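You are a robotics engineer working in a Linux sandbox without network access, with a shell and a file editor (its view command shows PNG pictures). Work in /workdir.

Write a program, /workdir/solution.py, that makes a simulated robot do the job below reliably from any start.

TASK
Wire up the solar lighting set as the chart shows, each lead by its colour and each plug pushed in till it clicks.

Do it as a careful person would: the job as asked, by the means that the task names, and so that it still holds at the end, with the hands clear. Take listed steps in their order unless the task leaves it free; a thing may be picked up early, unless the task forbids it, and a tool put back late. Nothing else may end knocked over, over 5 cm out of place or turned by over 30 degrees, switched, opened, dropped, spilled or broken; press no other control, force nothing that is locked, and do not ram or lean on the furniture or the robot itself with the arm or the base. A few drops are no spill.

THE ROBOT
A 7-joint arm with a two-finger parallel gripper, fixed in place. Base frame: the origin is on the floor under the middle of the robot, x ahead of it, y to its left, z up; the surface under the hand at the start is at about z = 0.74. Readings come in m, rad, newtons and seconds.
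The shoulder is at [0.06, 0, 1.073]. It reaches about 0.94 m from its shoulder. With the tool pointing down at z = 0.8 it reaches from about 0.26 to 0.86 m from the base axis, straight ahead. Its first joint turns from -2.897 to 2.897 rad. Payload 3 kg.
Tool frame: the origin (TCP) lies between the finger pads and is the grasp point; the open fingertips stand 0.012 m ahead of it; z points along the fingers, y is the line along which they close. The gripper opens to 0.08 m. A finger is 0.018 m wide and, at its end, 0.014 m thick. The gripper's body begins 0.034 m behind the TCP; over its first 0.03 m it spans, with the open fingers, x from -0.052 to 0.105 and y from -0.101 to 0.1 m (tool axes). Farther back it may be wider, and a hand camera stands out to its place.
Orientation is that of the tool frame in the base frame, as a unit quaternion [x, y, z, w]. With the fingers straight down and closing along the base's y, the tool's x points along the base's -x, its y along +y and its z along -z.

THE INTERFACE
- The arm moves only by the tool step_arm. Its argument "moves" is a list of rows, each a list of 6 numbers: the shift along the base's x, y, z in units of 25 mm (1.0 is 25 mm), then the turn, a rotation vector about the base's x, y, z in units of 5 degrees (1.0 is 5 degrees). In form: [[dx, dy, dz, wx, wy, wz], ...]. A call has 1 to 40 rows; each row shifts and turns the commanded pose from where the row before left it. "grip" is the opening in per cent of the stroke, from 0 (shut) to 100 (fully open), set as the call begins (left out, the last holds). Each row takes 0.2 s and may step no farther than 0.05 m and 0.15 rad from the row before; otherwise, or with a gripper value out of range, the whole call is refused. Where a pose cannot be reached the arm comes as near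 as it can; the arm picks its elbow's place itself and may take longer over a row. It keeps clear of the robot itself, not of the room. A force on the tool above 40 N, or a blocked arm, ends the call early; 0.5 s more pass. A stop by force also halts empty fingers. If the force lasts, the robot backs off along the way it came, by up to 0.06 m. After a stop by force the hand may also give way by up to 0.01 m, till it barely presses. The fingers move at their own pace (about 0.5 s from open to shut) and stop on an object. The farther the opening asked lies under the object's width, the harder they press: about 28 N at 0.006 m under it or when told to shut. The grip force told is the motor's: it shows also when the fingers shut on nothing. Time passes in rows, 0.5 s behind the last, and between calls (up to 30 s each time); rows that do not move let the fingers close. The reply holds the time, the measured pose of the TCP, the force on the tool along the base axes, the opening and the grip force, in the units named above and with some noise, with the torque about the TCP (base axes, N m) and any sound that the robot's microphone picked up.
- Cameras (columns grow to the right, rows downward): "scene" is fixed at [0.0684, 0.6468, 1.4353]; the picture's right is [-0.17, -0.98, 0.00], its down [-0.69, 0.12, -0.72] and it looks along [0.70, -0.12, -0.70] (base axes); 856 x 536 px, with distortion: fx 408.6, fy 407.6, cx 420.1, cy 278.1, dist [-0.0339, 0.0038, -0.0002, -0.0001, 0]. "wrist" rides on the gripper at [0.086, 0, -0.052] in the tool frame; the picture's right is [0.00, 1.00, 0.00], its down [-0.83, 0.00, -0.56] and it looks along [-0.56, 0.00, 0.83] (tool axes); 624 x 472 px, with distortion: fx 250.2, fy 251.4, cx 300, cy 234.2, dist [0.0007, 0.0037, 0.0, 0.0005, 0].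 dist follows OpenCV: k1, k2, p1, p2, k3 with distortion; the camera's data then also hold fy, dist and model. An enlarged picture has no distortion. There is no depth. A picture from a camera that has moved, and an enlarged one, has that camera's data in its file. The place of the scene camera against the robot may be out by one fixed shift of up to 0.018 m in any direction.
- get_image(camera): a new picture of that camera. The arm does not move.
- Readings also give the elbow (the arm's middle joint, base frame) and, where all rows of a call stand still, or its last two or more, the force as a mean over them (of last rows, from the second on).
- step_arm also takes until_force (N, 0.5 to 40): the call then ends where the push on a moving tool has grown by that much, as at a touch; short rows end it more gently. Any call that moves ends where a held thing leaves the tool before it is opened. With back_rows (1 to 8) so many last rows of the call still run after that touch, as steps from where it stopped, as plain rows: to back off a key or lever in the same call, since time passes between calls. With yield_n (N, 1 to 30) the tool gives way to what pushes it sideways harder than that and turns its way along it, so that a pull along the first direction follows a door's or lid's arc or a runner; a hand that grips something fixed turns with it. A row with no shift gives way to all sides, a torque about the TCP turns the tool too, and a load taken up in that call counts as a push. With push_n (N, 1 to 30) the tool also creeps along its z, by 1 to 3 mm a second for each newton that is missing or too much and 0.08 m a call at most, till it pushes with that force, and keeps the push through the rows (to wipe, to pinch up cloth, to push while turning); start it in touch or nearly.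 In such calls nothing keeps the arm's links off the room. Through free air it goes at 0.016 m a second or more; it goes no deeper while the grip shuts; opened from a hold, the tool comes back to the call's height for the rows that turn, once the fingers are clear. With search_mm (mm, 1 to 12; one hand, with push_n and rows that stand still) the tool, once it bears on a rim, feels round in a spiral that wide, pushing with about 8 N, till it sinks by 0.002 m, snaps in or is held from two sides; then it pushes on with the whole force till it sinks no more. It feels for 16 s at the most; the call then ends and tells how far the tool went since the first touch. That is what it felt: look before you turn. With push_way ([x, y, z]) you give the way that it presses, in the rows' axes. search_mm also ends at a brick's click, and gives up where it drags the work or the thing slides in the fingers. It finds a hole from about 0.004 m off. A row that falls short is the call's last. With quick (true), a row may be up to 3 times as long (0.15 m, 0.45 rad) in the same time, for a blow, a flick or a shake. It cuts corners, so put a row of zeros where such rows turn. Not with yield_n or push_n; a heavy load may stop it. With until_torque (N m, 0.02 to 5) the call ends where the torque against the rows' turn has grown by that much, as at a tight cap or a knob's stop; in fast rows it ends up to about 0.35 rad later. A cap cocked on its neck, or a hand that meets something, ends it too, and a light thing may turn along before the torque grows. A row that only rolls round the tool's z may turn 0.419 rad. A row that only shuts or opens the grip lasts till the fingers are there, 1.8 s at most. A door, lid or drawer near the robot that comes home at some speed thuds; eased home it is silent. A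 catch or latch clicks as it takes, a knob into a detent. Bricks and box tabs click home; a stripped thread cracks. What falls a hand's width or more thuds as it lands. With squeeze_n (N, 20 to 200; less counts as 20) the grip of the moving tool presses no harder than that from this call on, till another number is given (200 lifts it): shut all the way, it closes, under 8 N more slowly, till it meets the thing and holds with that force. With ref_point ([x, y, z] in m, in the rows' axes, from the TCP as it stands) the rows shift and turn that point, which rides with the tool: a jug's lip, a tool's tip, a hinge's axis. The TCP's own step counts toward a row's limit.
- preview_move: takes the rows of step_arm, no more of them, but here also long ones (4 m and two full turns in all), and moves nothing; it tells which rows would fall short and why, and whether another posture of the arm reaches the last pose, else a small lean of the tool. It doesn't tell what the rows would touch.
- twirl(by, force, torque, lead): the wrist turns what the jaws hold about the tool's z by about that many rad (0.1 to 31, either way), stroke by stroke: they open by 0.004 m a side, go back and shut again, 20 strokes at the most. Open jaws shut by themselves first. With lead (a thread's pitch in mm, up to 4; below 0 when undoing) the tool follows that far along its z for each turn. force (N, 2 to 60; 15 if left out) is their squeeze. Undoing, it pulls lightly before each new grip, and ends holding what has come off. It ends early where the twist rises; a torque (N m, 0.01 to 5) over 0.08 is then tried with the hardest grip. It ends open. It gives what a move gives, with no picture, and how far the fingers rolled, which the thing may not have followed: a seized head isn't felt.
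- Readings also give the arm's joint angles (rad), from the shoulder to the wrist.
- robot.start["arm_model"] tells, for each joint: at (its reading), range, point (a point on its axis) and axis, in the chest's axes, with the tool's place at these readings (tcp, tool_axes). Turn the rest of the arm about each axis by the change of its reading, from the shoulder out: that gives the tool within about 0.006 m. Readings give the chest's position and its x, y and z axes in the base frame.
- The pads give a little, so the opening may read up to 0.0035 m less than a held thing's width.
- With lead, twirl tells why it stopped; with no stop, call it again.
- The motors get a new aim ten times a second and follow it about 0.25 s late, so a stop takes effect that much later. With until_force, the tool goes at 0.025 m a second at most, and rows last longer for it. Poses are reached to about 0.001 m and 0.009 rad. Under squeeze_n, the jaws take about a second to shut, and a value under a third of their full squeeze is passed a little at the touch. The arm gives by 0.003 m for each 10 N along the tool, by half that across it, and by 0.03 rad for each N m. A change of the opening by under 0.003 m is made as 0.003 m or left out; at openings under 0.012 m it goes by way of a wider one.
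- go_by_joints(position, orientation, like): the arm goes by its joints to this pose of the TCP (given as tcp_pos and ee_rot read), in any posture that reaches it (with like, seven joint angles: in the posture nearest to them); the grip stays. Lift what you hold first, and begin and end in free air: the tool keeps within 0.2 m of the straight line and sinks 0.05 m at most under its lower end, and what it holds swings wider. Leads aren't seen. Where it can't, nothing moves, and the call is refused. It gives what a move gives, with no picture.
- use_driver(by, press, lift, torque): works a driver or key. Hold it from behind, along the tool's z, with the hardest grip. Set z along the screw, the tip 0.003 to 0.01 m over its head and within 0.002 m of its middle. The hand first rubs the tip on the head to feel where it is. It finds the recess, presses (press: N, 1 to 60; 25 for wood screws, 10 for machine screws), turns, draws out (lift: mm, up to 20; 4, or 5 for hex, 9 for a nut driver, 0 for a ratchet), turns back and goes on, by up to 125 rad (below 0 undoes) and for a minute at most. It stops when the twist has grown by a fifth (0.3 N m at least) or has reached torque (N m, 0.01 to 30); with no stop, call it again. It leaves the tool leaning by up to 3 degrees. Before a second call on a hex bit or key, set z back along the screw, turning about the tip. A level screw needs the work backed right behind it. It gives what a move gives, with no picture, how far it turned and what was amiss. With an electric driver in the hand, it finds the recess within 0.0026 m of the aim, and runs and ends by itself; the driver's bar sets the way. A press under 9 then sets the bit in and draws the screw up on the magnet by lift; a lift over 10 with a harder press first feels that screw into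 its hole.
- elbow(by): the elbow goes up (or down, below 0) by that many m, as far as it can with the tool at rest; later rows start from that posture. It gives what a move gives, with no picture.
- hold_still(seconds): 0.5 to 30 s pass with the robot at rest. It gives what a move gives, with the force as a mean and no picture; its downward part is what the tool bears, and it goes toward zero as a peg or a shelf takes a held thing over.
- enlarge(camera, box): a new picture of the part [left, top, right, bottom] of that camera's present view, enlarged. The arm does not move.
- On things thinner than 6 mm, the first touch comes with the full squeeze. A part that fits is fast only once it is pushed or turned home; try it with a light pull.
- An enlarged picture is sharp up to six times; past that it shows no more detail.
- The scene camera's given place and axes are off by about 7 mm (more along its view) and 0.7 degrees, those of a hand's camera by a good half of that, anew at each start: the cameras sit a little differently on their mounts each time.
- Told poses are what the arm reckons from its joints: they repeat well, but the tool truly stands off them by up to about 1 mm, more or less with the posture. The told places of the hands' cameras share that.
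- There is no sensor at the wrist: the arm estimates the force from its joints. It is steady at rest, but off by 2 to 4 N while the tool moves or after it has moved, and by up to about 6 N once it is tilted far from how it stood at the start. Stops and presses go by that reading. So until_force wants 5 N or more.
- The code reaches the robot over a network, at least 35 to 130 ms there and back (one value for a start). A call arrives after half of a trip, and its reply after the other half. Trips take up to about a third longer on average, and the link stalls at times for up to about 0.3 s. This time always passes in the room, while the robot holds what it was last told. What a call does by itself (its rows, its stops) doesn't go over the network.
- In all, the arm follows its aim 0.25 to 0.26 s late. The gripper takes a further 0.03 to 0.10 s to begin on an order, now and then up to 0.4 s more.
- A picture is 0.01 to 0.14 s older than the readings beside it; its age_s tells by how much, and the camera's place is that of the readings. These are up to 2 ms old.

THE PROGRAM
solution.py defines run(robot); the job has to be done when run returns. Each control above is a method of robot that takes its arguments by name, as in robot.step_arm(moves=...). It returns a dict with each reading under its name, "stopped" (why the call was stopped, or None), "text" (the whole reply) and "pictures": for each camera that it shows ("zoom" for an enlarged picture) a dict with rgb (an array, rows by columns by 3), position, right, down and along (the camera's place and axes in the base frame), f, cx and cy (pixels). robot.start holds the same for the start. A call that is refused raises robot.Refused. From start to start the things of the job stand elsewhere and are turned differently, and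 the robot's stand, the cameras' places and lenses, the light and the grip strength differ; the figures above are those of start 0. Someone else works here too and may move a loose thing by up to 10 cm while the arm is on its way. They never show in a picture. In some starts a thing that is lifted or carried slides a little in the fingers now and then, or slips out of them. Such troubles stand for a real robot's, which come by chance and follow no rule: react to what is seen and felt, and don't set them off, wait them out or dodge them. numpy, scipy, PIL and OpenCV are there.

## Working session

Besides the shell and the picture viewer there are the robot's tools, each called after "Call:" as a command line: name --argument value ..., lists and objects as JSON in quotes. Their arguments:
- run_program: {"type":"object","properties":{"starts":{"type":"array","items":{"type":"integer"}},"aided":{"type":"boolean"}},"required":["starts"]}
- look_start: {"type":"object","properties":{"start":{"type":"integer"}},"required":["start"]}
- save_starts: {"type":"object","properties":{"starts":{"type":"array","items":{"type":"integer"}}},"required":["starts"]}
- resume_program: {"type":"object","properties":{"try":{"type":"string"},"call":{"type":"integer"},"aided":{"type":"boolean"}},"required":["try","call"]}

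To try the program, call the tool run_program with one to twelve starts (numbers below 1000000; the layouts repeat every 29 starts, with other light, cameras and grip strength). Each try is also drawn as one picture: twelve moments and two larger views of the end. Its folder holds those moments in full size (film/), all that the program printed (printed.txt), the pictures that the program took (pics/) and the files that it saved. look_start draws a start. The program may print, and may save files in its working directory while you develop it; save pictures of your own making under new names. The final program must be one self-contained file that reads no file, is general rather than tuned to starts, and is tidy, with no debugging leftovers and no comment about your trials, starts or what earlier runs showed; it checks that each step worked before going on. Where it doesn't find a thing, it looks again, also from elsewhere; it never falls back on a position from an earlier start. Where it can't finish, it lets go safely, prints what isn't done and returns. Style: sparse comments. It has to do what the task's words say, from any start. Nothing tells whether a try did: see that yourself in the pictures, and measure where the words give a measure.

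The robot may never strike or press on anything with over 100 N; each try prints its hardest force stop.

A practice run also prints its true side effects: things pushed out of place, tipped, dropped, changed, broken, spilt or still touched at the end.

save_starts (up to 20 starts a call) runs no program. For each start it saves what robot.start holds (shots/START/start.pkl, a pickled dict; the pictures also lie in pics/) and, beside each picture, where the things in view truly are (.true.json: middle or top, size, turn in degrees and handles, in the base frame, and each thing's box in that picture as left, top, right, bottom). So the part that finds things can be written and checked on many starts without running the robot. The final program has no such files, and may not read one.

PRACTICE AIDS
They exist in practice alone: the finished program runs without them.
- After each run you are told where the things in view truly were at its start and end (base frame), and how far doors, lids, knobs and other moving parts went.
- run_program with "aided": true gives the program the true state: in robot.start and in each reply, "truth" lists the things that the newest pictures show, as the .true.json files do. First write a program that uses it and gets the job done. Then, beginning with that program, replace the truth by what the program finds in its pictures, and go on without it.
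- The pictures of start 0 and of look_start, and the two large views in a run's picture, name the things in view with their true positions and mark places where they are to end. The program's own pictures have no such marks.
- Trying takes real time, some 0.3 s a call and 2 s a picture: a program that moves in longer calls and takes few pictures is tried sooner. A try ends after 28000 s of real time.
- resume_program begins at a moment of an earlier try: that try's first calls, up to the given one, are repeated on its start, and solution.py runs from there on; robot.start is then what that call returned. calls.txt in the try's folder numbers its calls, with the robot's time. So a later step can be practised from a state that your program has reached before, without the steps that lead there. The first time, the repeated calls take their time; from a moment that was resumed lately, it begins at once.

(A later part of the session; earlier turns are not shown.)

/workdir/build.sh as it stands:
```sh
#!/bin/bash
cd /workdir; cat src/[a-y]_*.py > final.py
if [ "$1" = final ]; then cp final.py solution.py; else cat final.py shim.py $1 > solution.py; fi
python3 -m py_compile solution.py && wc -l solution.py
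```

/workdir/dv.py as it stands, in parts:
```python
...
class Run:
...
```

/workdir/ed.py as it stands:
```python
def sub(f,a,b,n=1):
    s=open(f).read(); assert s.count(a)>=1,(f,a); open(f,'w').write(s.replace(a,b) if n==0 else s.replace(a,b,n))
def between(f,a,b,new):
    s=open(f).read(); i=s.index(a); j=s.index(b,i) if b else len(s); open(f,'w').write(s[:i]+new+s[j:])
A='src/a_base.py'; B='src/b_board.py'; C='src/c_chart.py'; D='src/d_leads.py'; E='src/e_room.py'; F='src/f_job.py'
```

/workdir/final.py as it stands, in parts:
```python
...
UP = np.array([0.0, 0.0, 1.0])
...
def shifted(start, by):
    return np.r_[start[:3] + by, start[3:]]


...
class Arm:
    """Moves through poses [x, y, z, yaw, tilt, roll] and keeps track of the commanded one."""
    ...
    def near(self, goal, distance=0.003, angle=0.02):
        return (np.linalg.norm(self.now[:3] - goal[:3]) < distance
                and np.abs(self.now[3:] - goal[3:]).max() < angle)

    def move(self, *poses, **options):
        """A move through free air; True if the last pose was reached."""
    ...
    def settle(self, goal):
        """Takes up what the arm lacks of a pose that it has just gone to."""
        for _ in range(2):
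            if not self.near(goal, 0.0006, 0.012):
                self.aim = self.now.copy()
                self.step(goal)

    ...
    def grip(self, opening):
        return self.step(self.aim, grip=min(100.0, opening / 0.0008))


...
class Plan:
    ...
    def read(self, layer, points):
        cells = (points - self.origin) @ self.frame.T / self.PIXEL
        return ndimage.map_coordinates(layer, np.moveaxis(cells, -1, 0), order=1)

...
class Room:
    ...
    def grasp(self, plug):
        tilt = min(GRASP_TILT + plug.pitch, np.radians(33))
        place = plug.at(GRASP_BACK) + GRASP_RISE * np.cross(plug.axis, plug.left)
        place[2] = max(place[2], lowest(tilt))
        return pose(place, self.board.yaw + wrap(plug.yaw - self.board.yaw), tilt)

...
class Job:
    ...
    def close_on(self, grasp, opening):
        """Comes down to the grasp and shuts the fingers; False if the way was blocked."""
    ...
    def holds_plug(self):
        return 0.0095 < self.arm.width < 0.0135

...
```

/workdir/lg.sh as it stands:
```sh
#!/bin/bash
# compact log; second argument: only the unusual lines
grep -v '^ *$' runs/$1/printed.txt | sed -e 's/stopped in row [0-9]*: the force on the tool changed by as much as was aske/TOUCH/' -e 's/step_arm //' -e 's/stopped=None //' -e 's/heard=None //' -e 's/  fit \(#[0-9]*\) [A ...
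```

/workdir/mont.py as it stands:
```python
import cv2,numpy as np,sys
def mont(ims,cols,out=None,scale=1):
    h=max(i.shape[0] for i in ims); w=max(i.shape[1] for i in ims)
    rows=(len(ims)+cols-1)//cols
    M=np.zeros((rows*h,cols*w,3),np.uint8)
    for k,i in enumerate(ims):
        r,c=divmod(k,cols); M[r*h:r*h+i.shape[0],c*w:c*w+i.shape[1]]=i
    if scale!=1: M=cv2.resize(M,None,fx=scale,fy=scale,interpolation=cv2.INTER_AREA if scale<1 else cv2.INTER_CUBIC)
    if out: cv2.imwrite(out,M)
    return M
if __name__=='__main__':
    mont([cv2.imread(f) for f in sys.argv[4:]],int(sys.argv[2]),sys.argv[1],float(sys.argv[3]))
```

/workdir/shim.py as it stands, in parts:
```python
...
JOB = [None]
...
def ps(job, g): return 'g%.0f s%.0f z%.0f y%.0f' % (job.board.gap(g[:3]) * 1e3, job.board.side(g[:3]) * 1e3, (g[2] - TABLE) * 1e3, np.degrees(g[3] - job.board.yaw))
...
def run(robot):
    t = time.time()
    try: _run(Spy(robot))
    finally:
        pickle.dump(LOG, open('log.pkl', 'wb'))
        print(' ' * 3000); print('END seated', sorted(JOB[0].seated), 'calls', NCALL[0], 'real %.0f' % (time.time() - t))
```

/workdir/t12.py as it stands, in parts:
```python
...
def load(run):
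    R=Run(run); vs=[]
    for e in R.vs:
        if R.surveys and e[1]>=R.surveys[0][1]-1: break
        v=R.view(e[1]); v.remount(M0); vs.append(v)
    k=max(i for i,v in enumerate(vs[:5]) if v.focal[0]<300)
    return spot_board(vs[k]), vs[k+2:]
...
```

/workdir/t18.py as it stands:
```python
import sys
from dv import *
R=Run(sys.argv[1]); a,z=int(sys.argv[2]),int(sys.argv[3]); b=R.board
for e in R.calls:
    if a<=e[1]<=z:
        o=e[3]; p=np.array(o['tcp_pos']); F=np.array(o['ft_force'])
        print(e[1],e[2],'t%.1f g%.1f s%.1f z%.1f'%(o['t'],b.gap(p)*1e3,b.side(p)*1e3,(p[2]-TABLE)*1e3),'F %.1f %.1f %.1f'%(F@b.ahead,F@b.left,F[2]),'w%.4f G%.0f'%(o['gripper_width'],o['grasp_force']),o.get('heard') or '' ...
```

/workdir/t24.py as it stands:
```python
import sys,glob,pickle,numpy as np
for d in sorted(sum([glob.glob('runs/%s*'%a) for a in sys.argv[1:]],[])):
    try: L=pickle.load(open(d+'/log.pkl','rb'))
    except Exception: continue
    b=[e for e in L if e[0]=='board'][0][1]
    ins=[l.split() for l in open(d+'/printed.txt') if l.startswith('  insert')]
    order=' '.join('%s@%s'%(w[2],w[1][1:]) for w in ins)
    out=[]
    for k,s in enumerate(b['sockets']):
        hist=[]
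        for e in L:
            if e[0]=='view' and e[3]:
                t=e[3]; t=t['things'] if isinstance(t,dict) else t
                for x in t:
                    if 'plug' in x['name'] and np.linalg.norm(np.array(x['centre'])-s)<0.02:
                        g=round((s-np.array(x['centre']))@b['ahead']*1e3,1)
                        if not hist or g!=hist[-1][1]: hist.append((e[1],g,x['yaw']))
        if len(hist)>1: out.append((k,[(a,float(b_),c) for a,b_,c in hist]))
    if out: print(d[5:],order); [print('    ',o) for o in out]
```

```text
                                                                                                                                                                                                                                                                                                                                                                                                                                                                                                                                                                                                                                                                                                                                                                                                                                                                                                                                                                                                                                                                                                                                                                                                                                                                                                                                                                                                                                                                                                                                                                                                                                                                                                                                                                                                                                                                                                               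                                                                                                                                                                                                                                                                                                                                                                                                                                                                                                                                                                                                                       
END seated [0, 1, 2, 3, 4, 5, 6, 7, 8, 9] calls 281 real 697

start 71: the program ran to its end; ended at 546 s after 304 calls; force stops 0; side effects: none; picture: runs/030_start71/film.png
truly, at the start (base frame, m): yellow lead middle [0.559, 0.3, 0.743]; yellow plug middle [0.645, 0.374, 0.746], turned -70.0 degrees; yellow plug middle [0.672, 0.299, 0.746], turned -70.0 degrees; yellow lead middle [0.262, 0.591, 0.743]; yellow plug middle [0.322, 0.686, 0.746], turned -53.0 degrees; yellow plug middle [0.37, 0.623, 0.746], turned -53.0 degrees; red lead middle [0.433, 0.435, 0.745]; red plug middle [0.47, 0.54, 0.746], turned -40.0 degrees; red plug middle [0.51, 0.505, 0.747], turned -28.0 degrees; white lead middle [0.646, 0.164, 0.743]; white plug middle [0.707, 0.259, 0.746], turned -54.0 degrees; white plug middle [0.755, 0.195, 0.746], turned -54.0 degrees; white lead middle [0.46, 0.396, 0.743]; white plug middle [0.559, 0.45, 0.746], turned -82.0 degrees; white plug middle [0.57, 0.371, 0.746], turned -82.0 degrees
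truly, at the end (base frame, m): yellow lead middle [0.457, 0.493, 0.759]; yellow plug middle [0.501, 0.596, 0.78], turned -45.0 degrees; yellow plug middle [0.556, 0.541, 0.78], turned -45.0 degrees; yellow lead middle [0.369, 0.583, 0.76]; yellow plug middle [0.411, 0.686, 0.78], turned -45.0 degrees; yellow plug middle [0.469, 0.628, 0.78], turned -45.0 degrees; red lead middle [0.579, 0.379, 0.759]; red plug middle [0.591, 0.506, 0.78], turned -45.0 degrees; red plug middle [0.697, 0.4, 0.78], turned -45.0 degrees; white lead middle [0.742, 0.21, 0.759]; white plug middle [0.79, 0.307, 0.78], turned -45.0 degrees; white plug middle [0.842, 0.255, 0.779], turned -44.0 degrees; white lead middle [0.624, 0.338, 0.757]; white plug middle [0.626, 0.47, 0.779], turned -45.0 degrees; white plug middle [0.759, 0.338, 0.78], turned -45.0 degrees
                                                                                                                                                                                                                                                                                                                                                                                                                                                                                                                                                                                                                                                                                                                                                                                                                                                                                                                                                                                                                                                                                                                                                                                                                                                                                                                                                                                                                                                                                                                                                                                                         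                                                                                                                                                                                                                                                                                                                                                                                                                                                                                                                                                                                                                                                                                                                                                                                                                                                                                                                             
END seated [0, 1, 2, 3, 4, 5, 6, 7, 8, 9] calls 304 real 790

start 85: the program ran to its end; ended at 565 s after 302 calls; force stops 0; side effects: none; picture: runs/030_start85/film.png
truly, at the start (base frame, m): yellow lead middle [0.505, -0.356, 0.744]; yellow plug middle [0.605, -0.29, 0.746], turned -70.0 degrees; yellow plug middle [0.609, -0.371, 0.747], turned -77.0 degrees; yellow lead middle [0.465, 0.03, 0.743]; yellow plug middle [0.558, 0.094, 0.746], turned -76.0 degrees; yellow plug middle [0.577, 0.017, 0.746], turned -76.0 degrees; red lead middle [0.569, -0.173, 0.743]; red plug middle [0.668, -0.112, 0.746], turned -79.0 degrees; red plug middle [0.676, -0.191, 0.746], turned -79.0 degrees; white lead middle [0.573, -0.422, 0.743]; white plug middle [0.686, -0.426, 0.746], turned -113.0 degrees; white plug middle [0.655, -0.499, 0.746], turned -112.0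 degrees; white lead middle [0.584, -0.177, 0.745]; white plug middle [0.695, -0.154, 0.746], turned -99.0 degrees; white plug middle [0.682, -0.231, 0.746], turned -98.0 degrees
truly, at the end (base frame, m): yellow lead middle [0.627, -0.071, 0.762]; yellow plug middle [0.726, -0.032, 0.78], turned -90.0 degrees; yellow plug middle [0.726, -0.11, 0.779], turned -90.0 degrees; yellow lead middle [0.623, 0.051, 0.76]; yellow plug middle [0.726, 0.095, 0.78], turned -90.0 degrees; yellow plug middle [0.726, 0.012, 0.78], turned -90.0 degrees; red lead middle [0.626, -0.237, 0.759]; red plug middle [0.726, -0.16, 0.78], turned -89.0 degrees; red plug middle [0.726, -0.31, 0.78], turned -90.0 degrees; white lead middle [0.623, -0.482, 0.76]; white plug middle [0.726, -0.442, 0.78], turned -89.0 degrees; white plug middle [0.726, -0.515, 0.78], turned -89.0 degrees; white lead middle [0.631, -0.311, 0.761]; white plug middle [0.726, -0.21, 0.78], turned -90.0 degrees; white plug middle [0.726, -0.398, 0.78], turned -90.0 degrees
                                                                                                                                                                                                                                                                                                                                                                                                                                                                                                                                                                                                                                                                                                                                                                                                                                                                                                                                                                                                                                                                                                                                                                                                                                                                                                                                                                                                           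                                                                                                                                                                                                                                                                                                                                                                                                                                                                                                                                                                                                                                                                                                                                                                                                                                                                                                                                                                                                                                                                                                                           
END seated [0, 1, 2, 3, 4, 5, 6, 7, 8, 9] calls 302 real 765

start 59: the program ran to its end; ended at 572 s after 305 calls; force stops 0; side effects: none; picture: runs/030_start59/film.png
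truly, at the start (base frame, m): yellow lead middle [0.495, -0.288, 0.745]; yellow plug middle [0.599, -0.257, 0.746], turned 116.0 degrees; yellow plug middle [0.574, -0.324, 0.748], turned 54.0 degrees; yellow lead middle [0.521, 0.18, 0.743]; yellow plug middle [0.632, 0.16, 0.746], turned -121.0 degrees; yellow plug middle [0.591, 0.091, 0.746], turned -121.0 degrees; red lead middle [0.561, -0.114, 0.744]; red plug middle [0.662, -0.081, 0.746], turned -91.0 degrees; red plug middle [0.669, -0.13, 0.746], turned -81.0 degrees; white lead middle [0.49, -0.489, 0.743]; white plug middle [0.559, -0.4, 0.746], turned -59.0 degrees; white plug middle [0.6, -0.468, 0.746], turned -59.0 degrees; white lead middle [0.539, -0.166, 0.743]; white plug middle [0.643, -0.113, 0.746], turned -80.0 degrees; white plug middle [0.644, -0.192, 0.746], turned -83.0 degrees
truly, at the end (base frame, m): yellow lead middle [0.622, -0.02, 0.764]; yellow plug middle [0.726, -0.06, 0.78], turned 90.0 degrees; yellow plug middle [0.726, 0.018, 0.78], turned 90.0 degrees; yellow lead middle [0.623, 0.106, 0.759]; yellow plug middle [0.726, 0.145, 0.78], turned -90.0 degrees; yellow plug middle [0.726, 0.062, 0.779], turned -90.0 degrees; red lead middle [0.626, -0.178, 0.76]; red plug middle [0.726, -0.11, 0.78], turned -90.0 degrees; red plug middle [0.726, -0.26, 0.78], turned -90.0 degrees; white lead middle [0.623, -0.431, 0.76]; white plug middle [0.726, -0.392, 0.78], turned -90.0 degrees; white plug middle [0.726, -0.465, 0.78], turned -90.0 degrees; white lead middle [0.63, -0.252, 0.759]; white plug middle [0.726, -0.16, 0.78], turned -90.0 degrees; white plug middle [0.726, -0.348, 0.78], turned -90.0 degrees
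                                                                                                                                                                                                                                                                                                                                                                                                                                                                                                                                                                                                                                                                                                                                                                                                                                                                                                                                                                                                                                                                                                                                                                                                                                                                                                                                                                                                                                                                                                                                                                                                                                                                                                                                                                                                                                                                                                                                                                                                                                                                                                                                                                                                                                                                                                                                                                                                                                                                                                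                                      
END seated [0, 1, 2, 3, 4, 5, 6, 7, 8, 9] calls 305 real 818

start 61: the program ran to its end; ended at 683 s after 361 calls; force stops 0; side effects: none; picture: runs/030_start61/film.png
truly, at the start (base frame, m): yellow lead middle [0.486, -0.099, 0.744]; yellow plug middle [0.597, -0.115, 0.747], turned -114.0 degrees; yellow plug middle [0.562, -0.18, 0.746], turned -117.0 degrees; yellow lead middle [0.445, 0.085, 0.743]; yellow plug middle [0.545, 0.136, 0.746], turned -84.0 degrees; yellow plug middle [0.556, 0.055, 0.747], turned -86.0 degrees; red lead middle [0.567, 0.065, 0.743]; red plug middle [0.665, 0.12, 0.746], turned -81.0 degrees; red plug middle [0.678, 0.041, 0.746], turned -81.0 degrees; white lead middle [0.507, -0.327, 0.743]; white plug middle [0.619, -0.337, 0.746], turned -116.0 degrees; white plug middle [0.584, -0.409, 0.746], turned -116.0 degrees; white lead middle [0.575, -0.104, 0.743]; white plug middle [0.664, -0.041, 0.746], turned -82.0 degrees; white plug middle [0.689, -0.118, 0.746], turned -75.0 degrees
truly, at the end (base frame, m): yellow lead middle [0.622, 0.151, 0.76]; yellow plug middle [0.726, 0.195, 0.78], turned -90.0 degrees; yellow plug middle [0.726, 0.112, 0.78], turned -90.0 degrees; yellow lead middle [0.622, 0.033, 0.76]; yellow plug middle [0.726, 0.068, 0.78], turned -90.0 degrees; yellow plug middle [0.726, -0.01, 0.78], turned -90.0 degrees; red lead middle [0.625, -0.134, 0.76]; red plug middle [0.726, -0.06, 0.78], turned -90.0 degrees; red plug middle [0.726, -0.21, 0.78], turned -90.0 degrees; white lead middle [0.623, -0.376, 0.76]; white plug middle [0.726, -0.342, 0.78], turned -90.0 degrees; white plug middle [0.726, -0.415, 0.78], turned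 -90.0 degrees; white lead middle [0.631, -0.203, 0.759]; white plug middle [0.726, -0.11, 0.78], turned -90.0 degrees; white plug middle [0.726, -0.298, 0.78], turned -90.0 degrees
                                                                                                                                                                                                                                                                                                                                                                                                                                                                                                                                                                                                                                                                                                                                                                                                                                                                                                                                                                                                                                                                                                                                                                                                                                                                                                                                                                                                                                                                                                                                                                                                                                                                                                                                                                                                                                                                                                                                                                                                                                                                                                                                                                                                                                                                                                          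                                                                                                                                                                                                                            
END seated [0, 1, 2, 3, 4, 5, 6, 7, 8, 9] calls 361 real 955

start 62: the program ran to its end; ended at 613 s after 329 calls; force stops 0; side effects: none; picture: runs/030_start62/film.png
truly, at the start (base frame, m): yellow lead middle [0.573, 0.315, 0.743]; yellow plug middle [0.621, 0.417, 0.746], turned -46.0 degrees; yellow plug middle [0.676, 0.36, 0.746], turned -46.0 degrees; yellow lead middle [0.233, 0.647, 0.743]; yellow plug middle [0.286, 0.746, 0.746], turned -49.0 degrees; yellow plug middle [0.339, 0.686, 0.746], turned -49.0 degrees; red lead middle [0.299, 0.566, 0.743]; red plug middle [0.381, 0.643, 0.746], turned -67.0 degrees; red plug middle [0.411, 0.569, 0.746], turned -67.0 degrees; white lead middle [0.699, 0.137, 0.743]; white plug middle [0.708, 0.249, 0.746], turned -25.0 degrees; white plug middle [0.78, 0.215, 0.746], turned -25.0 degrees; white lead middle [0.45, 0.354, 0.743]; white plug middle [0.474, 0.464, 0.746], turned -33.0 degrees; white plug middle [0.541, 0.42, 0.746], turned -33.0 degrees
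truly, at the end (base frame, m): yellow lead middle [0.419, 0.532, 0.761]; yellow plug middle [0.465, 0.632, 0.78], turned -45.0 degrees; yellow plug middle [0.52, 0.577, 0.78], turned -45.0 degrees; yellow lead middle [0.333, 0.618, 0.759]; yellow plug middle [0.375, 0.722, 0.78], turned -46.0 degrees; yellow plug middle [0.434, 0.663, 0.78], turned -45.0 degrees; red lead middle [0.539, 0.416, 0.76]; red plug middle [0.556, 0.541, 0.78], turned -45.0 degrees; red plug middle [0.662, 0.435, 0.779], turned -45.0 degrees; white lead middle [0.711, 0.241, 0.76]; white plug middle [0.755, 0.342, 0.78], turned -45.0 degrees; white plug middle [0.807, 0.29, 0.78], turned -45.0 degrees; white lead middle [0.591, 0.371, 0.759]; white plug middle [0.591, 0.506, 0.78], turned -45.0 degrees; white plug middle [0.724, 0.373, 0.78], turned -45.0 degrees
                                                                                                                                                                                                                                                                                                                                                                                                                                                                                                                                                                                                                                                                                                                                                                                                                                                                                                                                                                                                                                                                                                                                                                                                                                                                                                                                                                                                                                                                                                                                                                                                        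                                                                                                                                                                                                                                                                                                                                                                                                                                                                                                                                                                                                                                                                                                                                                                                                                                                                                                                              
END seated [0, 1, 2, 3, 4, 5, 6, 7, 8, 9] calls 329 real 842

start 63: the program ran to its end; ended at 680 s after 355 calls; force stops 0; side effects: none; picture: runs/030_start63/film.png
truly, at the start (base frame, m): yellow lead middle [0.476, 0.257, 0.743]; yellow plug middle [0.516, 0.363, 0.746], turned -41.0 degrees; yellow plug middle [0.574, 0.311, 0.747], turned -41.0 degrees; yellow lead middle [0.228, 0.535, 0.743]; yellow plug middle [0.303, 0.618, 0.746], turned -63.0 degrees; yellow plug middle [0.339, 0.547, 0.746], turned -63.0 degrees; red lead middle [0.42, 0.446, 0.743]; red plug middle [0.443, 0.556, 0.746], turned -32.0 degrees; red plug middle [0.51, 0.514, 0.746], turned -32.0 degrees; white lead middle [0.673, 0.187, 0.743]; white plug middle [0.741, 0.276, 0.746], turned -58.0 degrees; white plug middle [0.783, 0.208, 0.746], turned -58.0 degrees; white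 lead middle [0.604, 0.29, 0.743]; white plug middle [0.625, 0.401, 0.746], turned -32.0 degrees; white plug middle [0.693, 0.359, 0.746], turned -32.0 degrees
truly, at the end (base frame, m): yellow lead middle [0.46, 0.496, 0.762]; yellow plug middle [0.5, 0.597, 0.78], turned -45.0 degrees; yellow plug middle [0.556, 0.541, 0.78], turned -45.0 degrees; yellow lead middle [0.364, 0.587, 0.76]; yellow plug middle [0.41, 0.687, 0.78], turned -46.0 degrees; yellow plug middle [0.469, 0.628, 0.78], turned -46.0 degrees; red lead middle [0.57, 0.385, 0.76]; red plug middle [0.591, 0.506, 0.78], turned -45.0 degrees; red plug middle [0.697, 0.4, 0.78], turned -45.0 degrees; white lead middle [0.741, 0.21, 0.76]; white plug middle [0.79, 0.307, 0.78], turned -45.0 degrees; white plug middle [0.842, 0.255, 0.78], turned -45.0 degrees; white lead middle [0.625, 0.337, 0.758]; white plug middle [0.626, 0.471, 0.78], turned -45.0 degrees; white plug middle [0.759, 0.338, 0.78], turned -46.0 degrees
                                                                                                                                                                                                                                                                                                                                                                                                                                                                                                                                                                                                                                                                                                                                                                                                                                                                                                                                                                                                                                                                                                                                                                                                                                                                                                                                                                                                                                                 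                                                                                                                                                                                                                                                                                                                                                                                                                                                                                                                                                                                                                                                                                                                                                                                                                                                                                                                                                                                                                                                                                     
END seated [0, 1, 2, 3, 4, 5, 6, 7, 8, 9] calls 355 real 951

start 64: the program ran to its end; ended at 643 s after 332 calls; force stops 0; side effects: none; picture: runs/030_start64/film.png
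truly, at the start (base frame, m): yellow lead middle [0.491, -0.17, 0.743]; yellow plug middle [0.599, -0.137, 0.746], turned -94.0 degrees; yellow plug middle [0.593, -0.217, 0.746], turned -94.0 degrees; yellow lead middle [0.483, 0.133, 0.743]; yellow plug middle [0.59, 0.169, 0.746], turned -92.0 degrees; yellow plug middle [0.587, 0.09, 0.746], turned -92.0 degrees; red lead middle [0.574, 0.033, 0.743]; red plug middle [0.68, 0.069, 0.746], turned -92.0 degrees; red plug middle [0.678, -0.011, 0.746], turned -92.0 degrees; white lead middle [0.528, -0.334, 0.743]; white plug middle [0.631, -0.288, 0.746], turned -87.0 degrees; white plug middle [0.636, -0.367, 0.746], turned -87.0 degrees; white lead middle [0.577, -0.136, 0.744]; white plug middle [0.684, -0.098, 0.746], turned -92.0 degrees; white plug middle [0.681, -0.179, 0.746], turned -92.0 degrees
truly, at the end (base frame, m): yellow lead middle [0.622, -0.023, 0.76]; yellow plug middle [0.726, 0.018, 0.78], turned -90.0 degrees; yellow plug middle [0.726, -0.06, 0.78], turned -90.0 degrees; yellow lead middle [0.623, 0.107, 0.76]; yellow plug middle [0.726, 0.145, 0.78], turned -90.0 degrees; yellow plug middle [0.726, 0.062, 0.78], turned -90.0 degrees; red lead middle [0.626, -0.184, 0.759]; red plug middle [0.726, -0.11, 0.78], turned -90.0 degrees; red plug middle [0.726, -0.26, 0.78], turned -90.0 degrees; white lead middle [0.623, -0.43, 0.76]; white plug middle [0.726, -0.392, 0.78], turned -90.0 degrees; white plug middle [0.726, -0.465, 0.78], turned -90.0 degrees; white lead middle [0.63, -0.254, 0.759]; white plug middle [0.726, -0.16, 0.78], turned -90.0 degrees; white plug middle [0.726, -0.348, 0.78], turned -90.0 degrees
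                                                                                                                                                                                                                                                                                                                                                                                                                                                                                                                                                                                                                                                                                                                                                                                                                                                                                                                                                                                                                                                                                                                                                                                                                                                                                                                                                                                                                                                                                                                                                                                                                                                                                                                                                                                                                                                                                                                                                                                                                                                                                                                                                                                                                                                                                                                                                                                                                                                                                                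                                      
END seated [0, 1, 2, 3, 4, 5, 6, 7, 8, 9] calls 332 real 895

start 65: the program ran to its end; ended at 679 s after 340 calls; force stops 0; side effects: none; picture: runs/030_start65/film.png
truly, at the start (base frame, m): yellow lead middle [0.497, -0.24, 0.743]; yellow plug middle [0.589, -0.176, 0.746], turned -76.0 degrees; yellow plug middle [0.609, -0.253, 0.746], turned -76.0 degrees; yellow lead middle [0.512, 0.21, 0.743]; yellow plug middle [0.624, 0.196, 0.746], turned -118.0 degrees; yellow plug middle [0.586, 0.125, 0.747], turned -118.0 degrees; red lead middle [0.584, 0.093, 0.743]; red plug middle [0.682, 0.148, 0.746], turned -82.0 degrees; red plug middle [0.694, 0.069, 0.746], turned -82.0 degrees; white lead middle [0.493, -0.349, 0.743]; white plug middle [0.606, -0.345, 0.746], turned -109.0 degrees; white plug middle [0.58, -0.42, 0.746], turned -109.0 degrees; white lead middle [0.584, -0.019, 0.743]; white plug middle [0.691, 0.015, 0.746], turned -93.0 degrees; white plug middle [0.687, -0.065, 0.746], turned -93.0 degrees
truly, at the end (base frame, m): yellow lead middle [0.622, 0.033, 0.76]; yellow plug middle [0.726, 0.068, 0.78], turned -90.0 degrees; yellow plug middle [0.726, -0.01, 0.78], turned -90.0 degrees; yellow lead middle [0.626, 0.154, 0.759]; yellow plug middle [0.726, 0.195, 0.78], turned -90.0 degrees; yellow plug middle [0.726, 0.112, 0.78], turned -90.0 degrees; red lead middle [0.629, -0.134, 0.774]; red plug middle [0.726, -0.06, 0.78], turned -90.0 degrees; red plug middle [0.726, -0.21, 0.78], turned -90.0 degrees; white lead middle [0.623, -0.376, 0.76]; white plug middle [0.726, -0.342, 0.78], turned -90.0 degrees; white plug middle [0.726, -0.415, 0.78], turned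 -90.0 degrees; white lead middle [0.63, -0.203, 0.759]; white plug middle [0.726, -0.11, 0.78], turned -90.0 degrees; white plug middle [0.726, -0.298, 0.78], turned -90.0 degrees
                                                                                                                                                                                                                                                                                                                                                                                                                                                                                                                                                                                                                                                                                                                                                                                                                                                                                                                                                                                                                                                                                                                                                                                                                                                                                                                                                                                                                                                                                                                                                                                                                                                                                                                                                                                                                                                                                                                                                                                                                                                                                                                                                                                                                                                                                                           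                                                                                                                                                                                                                           
END seated [0, 1, 2, 3, 4, 5, 6, 7, 8, 9] calls 340 real 926

start 69: the program ran to its end; ended at 606 s after 330 calls; force stops 0; side effects: none; picture: runs/030_start69/film.png
truly, at the start (base frame, m): yellow lead middle [0.534, 0.268, 0.743]; yellow plug middle [0.605, 0.355, 0.746], turned -60.0 degrees; yellow plug middle [0.645, 0.286, 0.746], turned -60.0 degrees; yellow lead middle [0.223, 0.614, 0.743]; yellow plug middle [0.28, 0.711, 0.746], turned -51.0 degrees; yellow plug middle [0.33, 0.649, 0.746], turned -51.0 degrees; red lead middle [0.451, 0.433, 0.743]; red plug middle [0.488, 0.54, 0.746], turned -37.0 degrees; red plug middle [0.548, 0.49, 0.746], turned -41.0 degrees; white lead middle [0.715, 0.15, 0.743]; white plug middle [0.695, 0.261, 0.746], turned -11.0 degrees; white plug middle [0.773, 0.246, 0.746], turned -11.0 degrees; white lead middle [0.469, 0.408, 0.744]; white plug middle [0.519, 0.506, 0.746], turned -45.0 degrees; white plug middle [0.57, 0.457, 0.746], turned -47.0 degrees
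truly, at the end (base frame, m): yellow lead middle [0.426, 0.53, 0.756]; yellow plug middle [0.465, 0.632, 0.78], turned -45.0 degrees; yellow plug middle [0.52, 0.577, 0.78], turned -45.0 degrees; yellow lead middle [0.332, 0.619, 0.76]; yellow plug middle [0.375, 0.722, 0.78], turned -45.0 degrees; yellow plug middle [0.434, 0.663, 0.78], turned -45.0 degrees; red lead middle [0.54, 0.417, 0.758]; red plug middle [0.556, 0.541, 0.78], turned -46.0 degrees; red plug middle [0.662, 0.435, 0.78], turned -45.0 degrees; white lead middle [0.711, 0.24, 0.76]; white plug middle [0.755, 0.342, 0.78], turned -45.0 degrees; white plug middle [0.807, 0.29, 0.78], turned -44.0 degrees; white lead middle [0.593, 0.369, 0.76]; white plug middle [0.591, 0.506, 0.78], turned -45.0 degrees; white plug middle [0.724, 0.373, 0.78], turned -45.0 degrees
                                                                                                                                                                                                                                                                                                                                                                                                                                                                                                                                                                                                                                                                                                                                                                                                                                                                                                                                                                                                                                                                                                                                                                                                                                                                                                                                                                                                                                                                                                                                                                                                             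                                                                                                                                                                                                                                                                                                                                                                                                                                                                                                                                                                                                                                                                                                                                                                                                                                                                                                                         
END seated [0, 1, 2, 3, 4, 5, 6, 7, 8, 9] calls 330 real 873
```

```bash
cd /workdir && for s in 56 84 54 71 85 59 61 62 63 64 65 69; do echo "== $s"; ./lg.sh 030_start$s q | grep -v -e ' found' -e '  grasp' -e 'cable.*True' -e END -e 'not clear' -e 'hindrance.*stretched'; done; python3 t24.py 030; python3 - <<'E'
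import pickle,glob,collections
c=collections.Counter()
for d in sorted(glob.glob('/workdir/runs/0[23]*')):
    try: L=pickle.load(open(d+'/log.pkl','rb'))
    except Exception: continue
    for e in L:
        if e[0]=='call':
            o=e[3]
            if o.get('stopped'):
                import re
                c[re.sub(r'\d+','N',o['stopped'])[:90]]+=1
                if 'leav' in o['stopped'] or 'left' in o['stopped']: print(d,e[1],o['stopped'][:100])
            if o.get('heard'): c['heard '+str(o['heard'])]+=1
for k,v in c.items(): print(v,k)
E
```

```text
== 56
   #116 stopped=stopped in row 14: the force on the tool changed by as much as was ask F=[-3.7, 5.3, 0.7] w=0.0118 
   #121 stopped=TOUCH F=[-4.4, 3.0, -1.4] w=0.0120 
== 84
   #62 F=[1.0, 0.9, -1.5] w=0.0799 REACH
  PINNED #356 R[g140.2 s-55.9 z6.5 y-39.3 p0.0]
== 54
  PINNED #264 Y[g134.0 s211.6 z6.5 y38.0 p0.0]
== 71
   #248 stopped=stopped in row 14: the force on the tool changed by as much as was ask F=[-1.4, -3.0, 0.8] w=0.0118 
== 85
   #26 F=[-0.4, 2.2, 0.7] w=0.0801 REACH
== 59
== 61
   #282 F=[0.3, 0.4, 2.5] w=0.0209 REACH
  BLOCKED #282 g193 s-136 z16 y-77 w=0.0209 [ 0.0002 -0.0009  0.1014  0.005  -0.0007 -0.0048]
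  PINNED #342 Y[g160.2 s10.1 z6.5 y-51.0 p0.0]
== 62
   #233 stopped=stopped in row 15: the force on the tool changed by as much as was ask F=[-2.1, -0.4, 0.4] w=0.0116 
   #274 F=[-1.4, 1.3, 0.1] w=0.0213 REACH
  BLOCKED #274 g259 s68 z16 y4 w=0.0213 [-0.0003  0.0009  0.0164 -0.0023  0.0039 -0.0042]
== 63
  PINNED #236 R[g138.7 s-39.8 z6.5 y-28.9 p0.0]
   #262 F=[-0.1, -1.5, 1.0] w=0.0209 REACH
  BLOCKED #262 g290 s192 z16 y13 w=0.0209 [ 0.0007  0.0004  0.0374  0.0027 -0.0061 -0.0039]
   #277 F=[-0.4, 0.1, 1.3] w=0.0216 REACH
  BLOCKED #277 g289 s192 z16 y13 w=0.0216 [ 0.0013  0.0008  0.0354 -0.0045 -0.0083  0.0006]
== 64
   #258 F=[-0.9, -1.4, 1.3] w=0.0211 REACH
  BLOCKED #258 g214 s-169 z16 y-88 w=0.0211 [-0.0006 -0.0005  0.0915 -0.0036 -0.0018 -0.0059]
== 65
  hindrance #273 (row 11: joint 3, 7 at its end (1 is at the shoulder); short
  hindrance #335 (row 2: joint 5, 6 at its end (1 is at the shoulder); short 
== 69
  PINNED #312 Y[g163.2 s212.6 z6.5 y32.9 p0.0]
030_start71 8@55 9@79 1@102 0@123 5@187 7@207 4@228 6@254 3@277 2@298
     (8, [(60, 15.3, -45.0), (84, 14.6, -45.0)])
478 heard snap
252 stopped in row N: the force on the tool changed by as much as was asked; the commanded pos
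1 heard pop
1 stopped in row N: the force on the tool passed its limit at N N (the readings are from aft
```

```bash
cd /workdir && python3 - <<'E'
from dv import *
for n,c in (('61',282),('62',274),('63',262),('63',277),('64',258)):
    R=Run('030_start'+n)
    for e in R.calls:
        if e[1] in (c-1,c):
            o=e[3]; print(n,e[1],o['t'],o['tcp_pos'],o['joint angles'],[l for l in o['text'].split('\n') if 'reach' in l])
E
python3 t18.py 030_start56 108 128
```

```text
61 281 553.7 [0.5451, -0.2307, 0.8869] [2.105, -0.279, -2.505, 2.346, -1.323, 0.606, 2.037] []
61 282 555.7 [0.5466, -0.2308, 0.8575] [2.438, -0.316, -2.852, 2.323, -1.325, 0.527, 2.079] ['out of reach, approached as far as the arm can: row 5 (row 5: joint 3, 7 at its end (1 is at the shoulder); short by 0.009 m and 0.017 rad)']
62 273 517.2 [0.3613, 0.3897, 0.8874] [1.302, 0.182, -0.377, 2.719, -0.028, -0.286, 0.131] []
62 274 522.6 [0.3608, 0.3902, 0.7725] [1.157, 0.597, -0.237, 2.595, -0.093, -0.576, 0.241] ['out of reach, approached as far as the arm can: row 16 (row 16: joint 6 at its end (1 is at the shoulder); short by 0.01 m and 0.0 rad)']
63 261 499.0 [0.2922, 0.4146, 0.8869] [1.756, 0.201, -0.787, 2.754, -0.436, -0.344, 0.454] []
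63 262 503.6 [0.2927, 0.4149, 0.7935] [1.169, 0.497, -0.094, 2.676, -0.002, -0.571, 0.08] ['out of reach, approached as far as the arm can: row 13 (row 13: joint 6 at its end (1 is at the shoulder); short by 0.009 m and 0.0 rad)']
63 276 525.2 [0.2936, 0.414, 0.8871] [0.895, 0.15, 0.248, 2.763, 0.314, -0.326, -0.209] []
63 277 529.6 [0.2939, 0.4156, 0.7915] [1.121, 0.504, -0.042, 2.67, 0.037, -0.576, 0.044] ['out of reach, approached as far as the arm can: row 13 (row 13: joint 6 at its end (1 is at the shoulder); short by 0.004 m and 0.0 rad)']
64 257 509.5 [0.5254, -0.3158, 0.8871] [1.997, -0.346, -2.525, 2.253, -1.269, 0.677, 2.025] []
64 258 511.9 [0.5248, -0.3165, 0.8476] [2.304, -0.393, -2.857, 2.231, -1.278, 0.576, 2.079] ['out of reach, approached as far as the arm can: row 6 (row 6: joint 3, 7 at its end (1 is at the shoulder); short by 0.008 m and 0.017 rad)']
108 step_arm t215.0 g93.4 s-300.0 z21.9 F -1.0 1.9 1.2 w0.0215 G0  
109 step_arm t215.8 g95.1 s-300.8 z21.9 F -1.7 1.2 0.5 w0.0215 G0  
110 step_arm t217.3 g94.9 s-300.8 z16.2 F -1.6 1.5 0.5 w0.0215 G0  
111 step_arm t218.3 g94.9 s-300.8 z16.2 F -1.6 1.5 0.5 w0.0118 G22  
112 step_arm t221.0 g47.0 s-320.0 z49.6 F -1.9 1.4 1.4 w0.0116 G22  
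113 step_arm t222.0 g39.1 s-319.6 z48.9 F -0.7 1.8 1.8 w0.0116 G22  
114 step_arm t222.7 g38.4 s-320.5 z49.9 F -0.4 1.3 1.3 w0.0116 G22  
115 step_arm t223.5 g38.4 s-320.4 z49.6 F -0.3 1.4 0.9 w0.0116 G21  
116 step_arm t226.7 g28.6 s-320.0 z48.0 F -3.7 5.3 0.7 w0.0118 G22  stopped in row 14: the force on the tool
117 step_arm t227.5 g28.7 s-319.7 z47.8 F -2.8 4.2 -1.9 w0.0117 G22  
118 step_arm t228.6 g28.9 s-319.4 z49.7 F -6.4 4.9 -3.5 w0.0117 G22  
119 step_arm t230.8 g23.9 s-320.3 z50.5 F -23.4 11.9 1.5 w0.0120 G22 snap 
120 step_arm t231.5 g24.0 s-319.8 z50.5 F -2.8 1.3 -2.4 w0.0118 G22  
121 step_arm t233.4 g23.9 s-319.9 z51.0 F -4.4 3.0 -1.4 w0.0120 G22  stopped in row 6: the force on the tool 
122 step_arm t234.1 g23.9 s-319.5 z50.8 F -4.6 4.4 -3.3 w0.0120 G22  
123 step_arm t236.1 g23.8 s-319.6 z51.0 F -1.7 0.8 0.7 w0.0250 G0  
124 step_arm t238.6 g219.4 s-300.4 z271.3 F -0.7 0.6 0.1 w0.0250 G0  
126 step_arm t241.0 g226.3 s0.1 z383.1 F -0.8 0.5 0.0 w0.0800 G0  
127 go_by_joints t243.0 g226.7 s-0.2 z381.4 F -0.7 -1.2 0.7 w0.0800 G0  
128 step_arm t243.8 g226.6 s-0.4 z381.6 F -0.5 -1.2 0.7 w0.0800 G0  
```

```bash
cd /workdir && python3 - <<'E'
from ed import *
between(F,'    def close_on(self','    def holds_plug(','''    def close_on(self, grasp, opening):
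        """Comes down to the grasp and shuts the fingers; False if the way was blocked."""
        arm, close = self.arm, shifted(grasp, 0.006 * UP)
        if not arm.move(shifted(grasp, 0.13 * UP), grip=opening / 0.0008):
            return False
        # A guarded move also ends at a joint's limit, where a plain one shifts the elbow and goes on.
        if not arm.step(close, speed=0.008, until_force=12):
            if arm.reply["stopped"] or not arm.move(close, speed=0.005):
                return False
        arm.settle(close)
        if not arm.step(grasp, speed=0.0015, until_force=10) and not arm.step(shifted(arm.aim, 0.001 * UP)):
            return False
        if arm.tcp[2] < grasp[2] - 0.0004:
            arm.step(shifted(arm.aim, (grasp[2] - arm.tcp[2]) * UP))
        return arm.near(grasp, 0.003, 0.05) and arm.grip(0.0)

''')
E
cat > x9.py <<'E'

# practice only: forced slips
_step = Arm.step
RNG = [None]; COUNT = {'plug': 0, 'cable': 0}
def step(arm, *poses, speed=0.04, **o):
    if RNG[0] is None:
        RNG[0] = np.random.default_rng(int(abs(arm.tcp[0] * 1e4 + arm.tcp[1] * 1e7)))
        RNG.append({'plug': set(RNG[0].choice(np.arange(1, 11), 2, replace=False).tolist()), 'cable': {int(RNG[0].integers(1, 4))}})
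    kind = None
    if speed == 0.02 and len(poses) >= 5:
        if 0.0095 < arm.width < 0.0135: kind = 'plug'
        elif 0.0012 < arm.width < 0.0055 and len(poses) == 5: kind = 'cable'
    if kind:
        COUNT[kind] += 1
        if COUNT[kind] in RNG[1][kind]:
            k = int(RNG[0].integers(1, len(poses) - 1))
            _step(arm, *poses[:k], speed=speed, **o); _step(arm, arm.aim, grip=35); _step(arm, arm.aim, grip=0)
            print('  SLIP #%d' % NCALL[0], kind, ps(JOB[0], arm.now), 'w=%.4f' % arm.width); arm.aim = arm.now.copy()
            return False
    return _step(arm, *poses, speed=speed, **o)
Arm.step = step
E
sed -i "s/print(' ' \* 3000); print('END/print(' ' * 1500); print('END/" shim.py; sed -i "s/print(' ' \* 1500)/print('\\\\n' * 40)/" shim.py; tail -3 shim.py; ./build.sh x9.py; python3 smoke.py 030_start54 2>&1 | tail -5
```

```text
    finally:
        pickle.dump(LOG, open('log.pkl', 'wb'))
        print('\n' * 40); print('END seated', sorted(JOB[0].seated), 'calls', NCALL[0], 'real %.0f' % (time.time() - t))
1576 solution.py
31 Counter({('plug', True): 21, ('cable', True): 10})
first choices with something odd:
('030_start54', 260, 0, 'plug', True, 21, np.float64(18.0), True, None, None)
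```

```bash
cd /workdir && python3 - <<'E'
s=open('shim.py').read().replace("print('\\n' * 40)","print(' ' * 3000)")
open('shim.py','w').write(s)
E
tail -1 shim.py; ./build.sh x9.py
```

```text
        print(' ' * 3000); print('END seated', sorted(JOB[0].seated), 'calls', NCALL[0], 'real %.0f' % (time.time() - t))
1576 solution.py
```

Call:
run_program --starts '[72,73,74,76,77,78,79,81,82,63]' --aided true

```text
start 72: the program ran to its end; ended at 718 s after 389 calls; force stops 0; side effects: none; picture: runs/031_start72/film.png
truly, at the start (base frame, m): yellow lead middle [0.574, -0.186, 0.743]; yellow plug middle [0.687, -0.187, 0.746], turned -111.0 degrees; yellow plug middle [0.658, -0.261, 0.746], turned -111.0 degrees; yellow lead middle [0.554, 0.209, 0.743]; yellow plug middle [0.659, 0.25, 0.746], turned -89.0 degrees; yellow plug middle [0.66, 0.171, 0.746], turned -89.0 degrees; red lead middle [0.571, 0.026, 0.743]; red plug middle [0.651, 0.105, 0.746], turned -65.0 degrees; red plug middle [0.683, 0.032, 0.746], turned -65.0 degrees; white lead middle [0.537, -0.38, 0.743]; white plug middle [0.635, -0.325, 0.746], turned -81.0 degrees; white plug middle [0.647, -0.404, 0.746], turned -81.0 degrees; white lead middle [0.517, -0.022, 0.744]; white plug middle [0.623, 0.021, 0.746], turned -86.0 degrees; white plug middle [0.62, -0.06, 0.746], turned -89.0 degrees
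truly, at the end (base frame, m): yellow lead middle [0.622, 0.031, 0.76]; yellow plug middle [0.726, 0.068, 0.78], turned -90.0 degrees; yellow plug middle [0.726, -0.01, 0.78], turned -90.0 degrees; yellow lead middle [0.623, 0.151, 0.76]; yellow plug middle [0.726, 0.195, 0.78], turned -90.0 degrees; yellow plug middle [0.726, 0.112, 0.78], turned -90.0 degrees; red lead middle [0.625, -0.134, 0.759]; red plug middle [0.726, -0.06, 0.779], turned -90.0 degrees; red plug middle [0.726, -0.21, 0.78], turned -90.0 degrees; white lead middle [0.623, -0.377, 0.759]; white plug middle [0.725, -0.342, 0.779], turned -90.0 degrees; white plug middle [0.726, -0.415, 0.78], turned -90.0 degrees; white lead middle [0.63, -0.21, 0.763]; white plug middle [0.726, -0.11, 0.78], turned -90.0 degrees; white plug middle [0.726, -0.298, 0.78], turned -90.0 degrees
                                                                                                                                                                                                                                                                                                                                                                                                                                                                                                                                                                                                                                                                                                                                                                                                                                                                                                                                                                                                                                                                                                                                                                                                                                                                                                                                                                                                                                                                                                                                                                                                 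                                                                                                                                                                                                                                                                                                                                                                                                                                                                                                                                                                                                                                                                                                                                                                                                                                                                                                                                    
END seated [0, 1, 2, 3, 4, 5, 6, 7, 8, 9] calls 389 real 1061

start 73: the program ran to its end; ended at 731 s after 404 calls; force stops 0; side effects: none; picture: runs/031_start73/film.png
truly, at the start (base frame, m): yellow lead middle [0.464, -0.044, 0.743]; yellow plug middle [0.577, -0.051, 0.746], turned -114.0 degrees; yellow plug middle [0.544, -0.124, 0.746], turned -114.0 degrees; yellow lead middle [0.508, 0.28, 0.743]; yellow plug middle [0.62, 0.292, 0.746], turned -105.0 degrees; yellow plug middle [0.6, 0.214, 0.746], turned -105.0 degrees; red lead middle [0.578, 0.091, 0.743]; red plug middle [0.662, 0.165, 0.746], turned -70.0 degrees; red plug middle [0.69, 0.09, 0.746], turned -70.0 degrees; white lead middle [0.531, -0.318, 0.743]; white plug middle [0.63, -0.264, 0.746], turned -82.0 degrees; white plug middle [0.64, -0.343, 0.746], turned -82.0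 degrees; white lead middle [0.547, -0.062, 0.744]; white plug middle [0.646, -0.026, 0.746], turned -85.0 degrees; white plug middle [0.653, -0.105, 0.746], turned -85.0 degrees
truly, at the end (base frame, m): yellow lead middle [0.622, 0.078, 0.76]; yellow plug middle [0.726, 0.118, 0.779], turned -90.0 degrees; yellow plug middle [0.726, 0.04, 0.78], turned -90.0 degrees; yellow lead middle [0.623, 0.202, 0.759]; yellow plug middle [0.726, 0.245, 0.779], turned -91.0 degrees; yellow plug middle [0.726, 0.162, 0.78], turned -90.0 degrees; red lead middle [0.625, -0.083, 0.759]; red plug middle [0.725, -0.01, 0.779], turned -90.0 degrees; red plug middle [0.726, -0.16, 0.78], turned -90.0 degrees; white lead middle [0.623, -0.331, 0.76]; white plug middle [0.726, -0.292, 0.78], turned -90.0 degrees; white plug middle [0.726, -0.365, 0.78], turned -90.0 degrees; white lead middle [0.63, -0.153, 0.762]; white plug middle [0.726, -0.06, 0.78], turned -90.0 degrees; white plug middle [0.726, -0.248, 0.78], turned -90.0 degrees
                                                                                                                                                                                                                                                                                                                                                                                                                                                                                                                                                                                                                                                                                                                                                                                                                                                                                                                                                                                                                                                                                                                                                                                                                                                                                                                                                                                                             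                                                                                                                                                                                                                                                                                                                                                                                                                                                                                                                                                                                                                                                                                                                                                                                                                                                                                                                                                                                                                                                                                                                        
END seated [0, 1, 2, 3, 4, 5, 6, 7, 8, 9] calls 404 real 1114

start 74: the program ran to its end; ended at 764 s after 452 calls; force stops 0; side effects: none; picture: runs/031_start74/film.png
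truly, at the start (base frame, m): yellow lead middle [0.521, -0.404, 0.743]; yellow plug middle [0.582, -0.305, 0.747], turned -50.0 degrees; yellow plug middle [0.631, -0.38, 0.746], turned -56.0 degrees; yellow lead middle [0.584, 0.115, 0.743]; yellow plug middle [0.682, 0.171, 0.746], turned -81.0 degrees; yellow plug middle [0.694, 0.092, 0.746], turned -81.0 degrees; red lead middle [0.496, -0.166, 0.743]; red plug middle [0.599, -0.121, 0.746], turned -87.0 degrees; red plug middle [0.603, -0.201, 0.746], turned -87.0 degrees; white lead middle [0.581, -0.547, 0.743]; white plug middle [0.642, -0.452, 0.746], turned -54.0 degrees; white plug middle [0.689, -0.517, 0.746], turned -54.0 degrees; white lead middle [0.583, -0.281, 0.743]; white plug middle [0.692, -0.252, 0.746], turned -96.0 degrees; white plug middle [0.684, -0.331, 0.746], turned -95.0 degrees
truly, at the end (base frame, m): yellow lead middle [0.622, -0.074, 0.761]; yellow plug middle [0.726, -0.032, 0.78], turned -90.0 degrees; yellow plug middle [0.726, -0.11, 0.78], turned -90.0 degrees; yellow lead middle [0.623, 0.06, 0.76]; yellow plug middle [0.726, 0.095, 0.78], turned -90.0 degrees; yellow plug middle [0.726, 0.012, 0.78], turned -91.0 degrees; red lead middle [0.626, -0.237, 0.759]; red plug middle [0.726, -0.16, 0.78], turned -90.0 degrees; red plug middle [0.726, -0.31, 0.78], turned -90.0 degrees; white lead middle [0.625, -0.46, 0.763]; white plug middle [0.726, -0.442, 0.78], turned -90.0 degrees; white plug middle [0.726, -0.515, 0.78], turned -89.0 degrees; white lead middle [0.63, -0.303, 0.758]; white plug middle [0.726, -0.21, 0.78], turned -90.0 degrees; white plug middle [0.726, -0.398, 0.779], turned -90.0 degrees
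                                                                                                                                                                                                                                                                                                                                                                                                                                                                                                                                                                                                                                                                                                                                                                                                                                                                                                                                                                                                                                                                                                                                                                                                                                                                                                                                                                                                                                                                                                                                                                                                                                                                                                                                                                                                                                                                                                                                                                                                                                                                                                                                                                                                                                                                                                                                                                                                                                                                                                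                                     
END seated [0, 1, 2, 3, 4, 5, 6, 7, 8, 9] calls 451 real 1099

start 76: the program ran to its end; ended at 770 s after 428 calls; force stops 0; side effects: none; picture: runs/031_start76/film.png
truly, at the start (base frame, m): yellow lead middle [0.528, -0.367, 0.743]; yellow plug middle [0.631, -0.323, 0.746], turned -87.0 degrees; yellow plug middle [0.635, -0.402, 0.746], turned -87.0 degrees; yellow lead middle [0.487, 0.035, 0.743]; yellow plug middle [0.581, 0.097, 0.746], turned -77.0 degrees; yellow plug middle [0.598, 0.019, 0.746], turned -77.0 degrees; red lead middle [0.581, -0.037, 0.743]; red plug middle [0.685, 0.012, 0.746], turned -89.0 degrees; red plug middle [0.686, -0.067, 0.746], turned -89.0 degrees; white lead middle [0.462, -0.471, 0.743]; white plug middle [0.569, -0.437, 0.746], turned -93.0 degrees; white plug middle [0.564, -0.517, 0.746], turned -93.0 degrees; white lead middle [0.566, -0.235, 0.743]; white plug middle [0.669, -0.19, 0.746], turned -87.0 degrees; white plug middle [0.673, -0.27, 0.746], turned -87.0 degrees
truly, at the end (base frame, m): yellow lead middle [0.624, -0.082, 0.762]; yellow plug middle [0.726, -0.032, 0.78], turned -91.0 degrees; yellow plug middle [0.726, -0.11, 0.78], turned -90.0 degrees; yellow lead middle [0.623, 0.052, 0.76]; yellow plug middle [0.726, 0.095, 0.78], turned -90.0 degrees; yellow plug middle [0.726, 0.012, 0.78], turned -90.0 degrees; red lead middle [0.626, -0.231, 0.762]; red plug middle [0.726, -0.31, 0.78], turned 90.0 degrees; red plug middle [0.726, -0.16, 0.779], turned 90.0 degrees; white lead middle [0.623, -0.484, 0.759]; white plug middle [0.726, -0.442, 0.78], turned -90.0 degrees; white plug middle [0.726, -0.515, 0.78], turned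 -90.0 degrees; white lead middle [0.63, -0.302, 0.758]; white plug middle [0.726, -0.21, 0.78], turned -90.0 degrees; white plug middle [0.726, -0.398, 0.779], turned -89.0 degrees
                                                                                                                                                                                                                                                                                                                                                                                                                                                                                                                                                                                                                                                                                                                                                                                                                                                                                                                                                                                                                                                                                                                                                                                                                                                                                                                                                                                                                                                                                                                                                                                                                                                                                                                                                                                                                                                                                                                                                                                                                                                                                                                                                                                                                                                                                                          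                                                                                                                                                                                                                           
END seated [0, 1, 2, 3, 4, 5, 6, 7, 8, 9] calls 428 real 1134

start 77: the program ran to its end; ended at 664 s after 384 calls; force stops 0; side effects: none; picture: runs/031_start77/film.png
truly, at the start (base frame, m): yellow lead middle [0.557, 0.319, 0.743]; yellow plug middle [0.603, 0.422, 0.746], turned -45.0 degrees; yellow plug middle [0.66, 0.366, 0.746], turned -45.0 degrees; yellow lead middle [0.223, 0.643, 0.743]; yellow plug middle [0.299, 0.726, 0.746], turned -63.0 degrees; yellow plug middle [0.335, 0.655, 0.746], turned -63.0 degrees; red lead middle [0.372, 0.505, 0.743]; red plug middle [0.413, 0.61, 0.746], turned -42.0 degrees; red plug middle [0.472, 0.556, 0.746], turned -42.0 degrees; white lead middle [0.59, 0.182, 0.743]; white plug middle [0.643, 0.281, 0.746], turned -49.0 degrees; white plug middle [0.695, 0.221, 0.746], turned -49.0 degrees; white lead middle [0.447, 0.428, 0.743]; white plug middle [0.519, 0.515, 0.746], turned -60.0 degrees; white plug middle [0.558, 0.446, 0.746], turned -60.0 degrees
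truly, at the end (base frame, m): yellow lead middle [0.419, 0.531, 0.759]; yellow plug middle [0.465, 0.632, 0.779], turned -45.0 degrees; yellow plug middle [0.52, 0.577, 0.78], turned -45.0 degrees; yellow lead middle [0.332, 0.62, 0.76]; yellow plug middle [0.375, 0.722, 0.78], turned -45.0 degrees; yellow plug middle [0.434, 0.663, 0.78], turned -45.0 degrees; red lead middle [0.54, 0.419, 0.768]; red plug middle [0.556, 0.541, 0.78], turned -45.0 degrees; red plug middle [0.662, 0.435, 0.78], turned -45.0 degrees; white lead middle [0.71, 0.241, 0.76]; white plug middle [0.755, 0.342, 0.78], turned -45.0 degrees; white plug middle [0.807, 0.29, 0.78], turned -45.0 degrees; white lead middle [0.589, 0.372, 0.758]; white plug middle [0.591, 0.506, 0.779], turned -45.0 degrees; white plug middle [0.724, 0.373, 0.78], turned -45.0 degrees
                                                                                                                                                                                                                                                                                                                                                                                                                                                                                                                                                                                                                                                                                                                                                                                                                                                                                                                                                                                                                                                                                                                                                                                                                                                                                                                                                                                                                                                                                                                                                                                                          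                                                                                                                                                                                                                                                                                                                                                                                                                                                                                                                                                                                                                                                                                                                                                                                                                                                                                                                           
END seated [0, 1, 2, 3, 4, 5, 6, 7, 8, 9] calls 384 real 1031

start 78: the program ran to its end; ended at 742 s after 417 calls; force stops 0; side effects: none; picture: runs/031_start78/film.png
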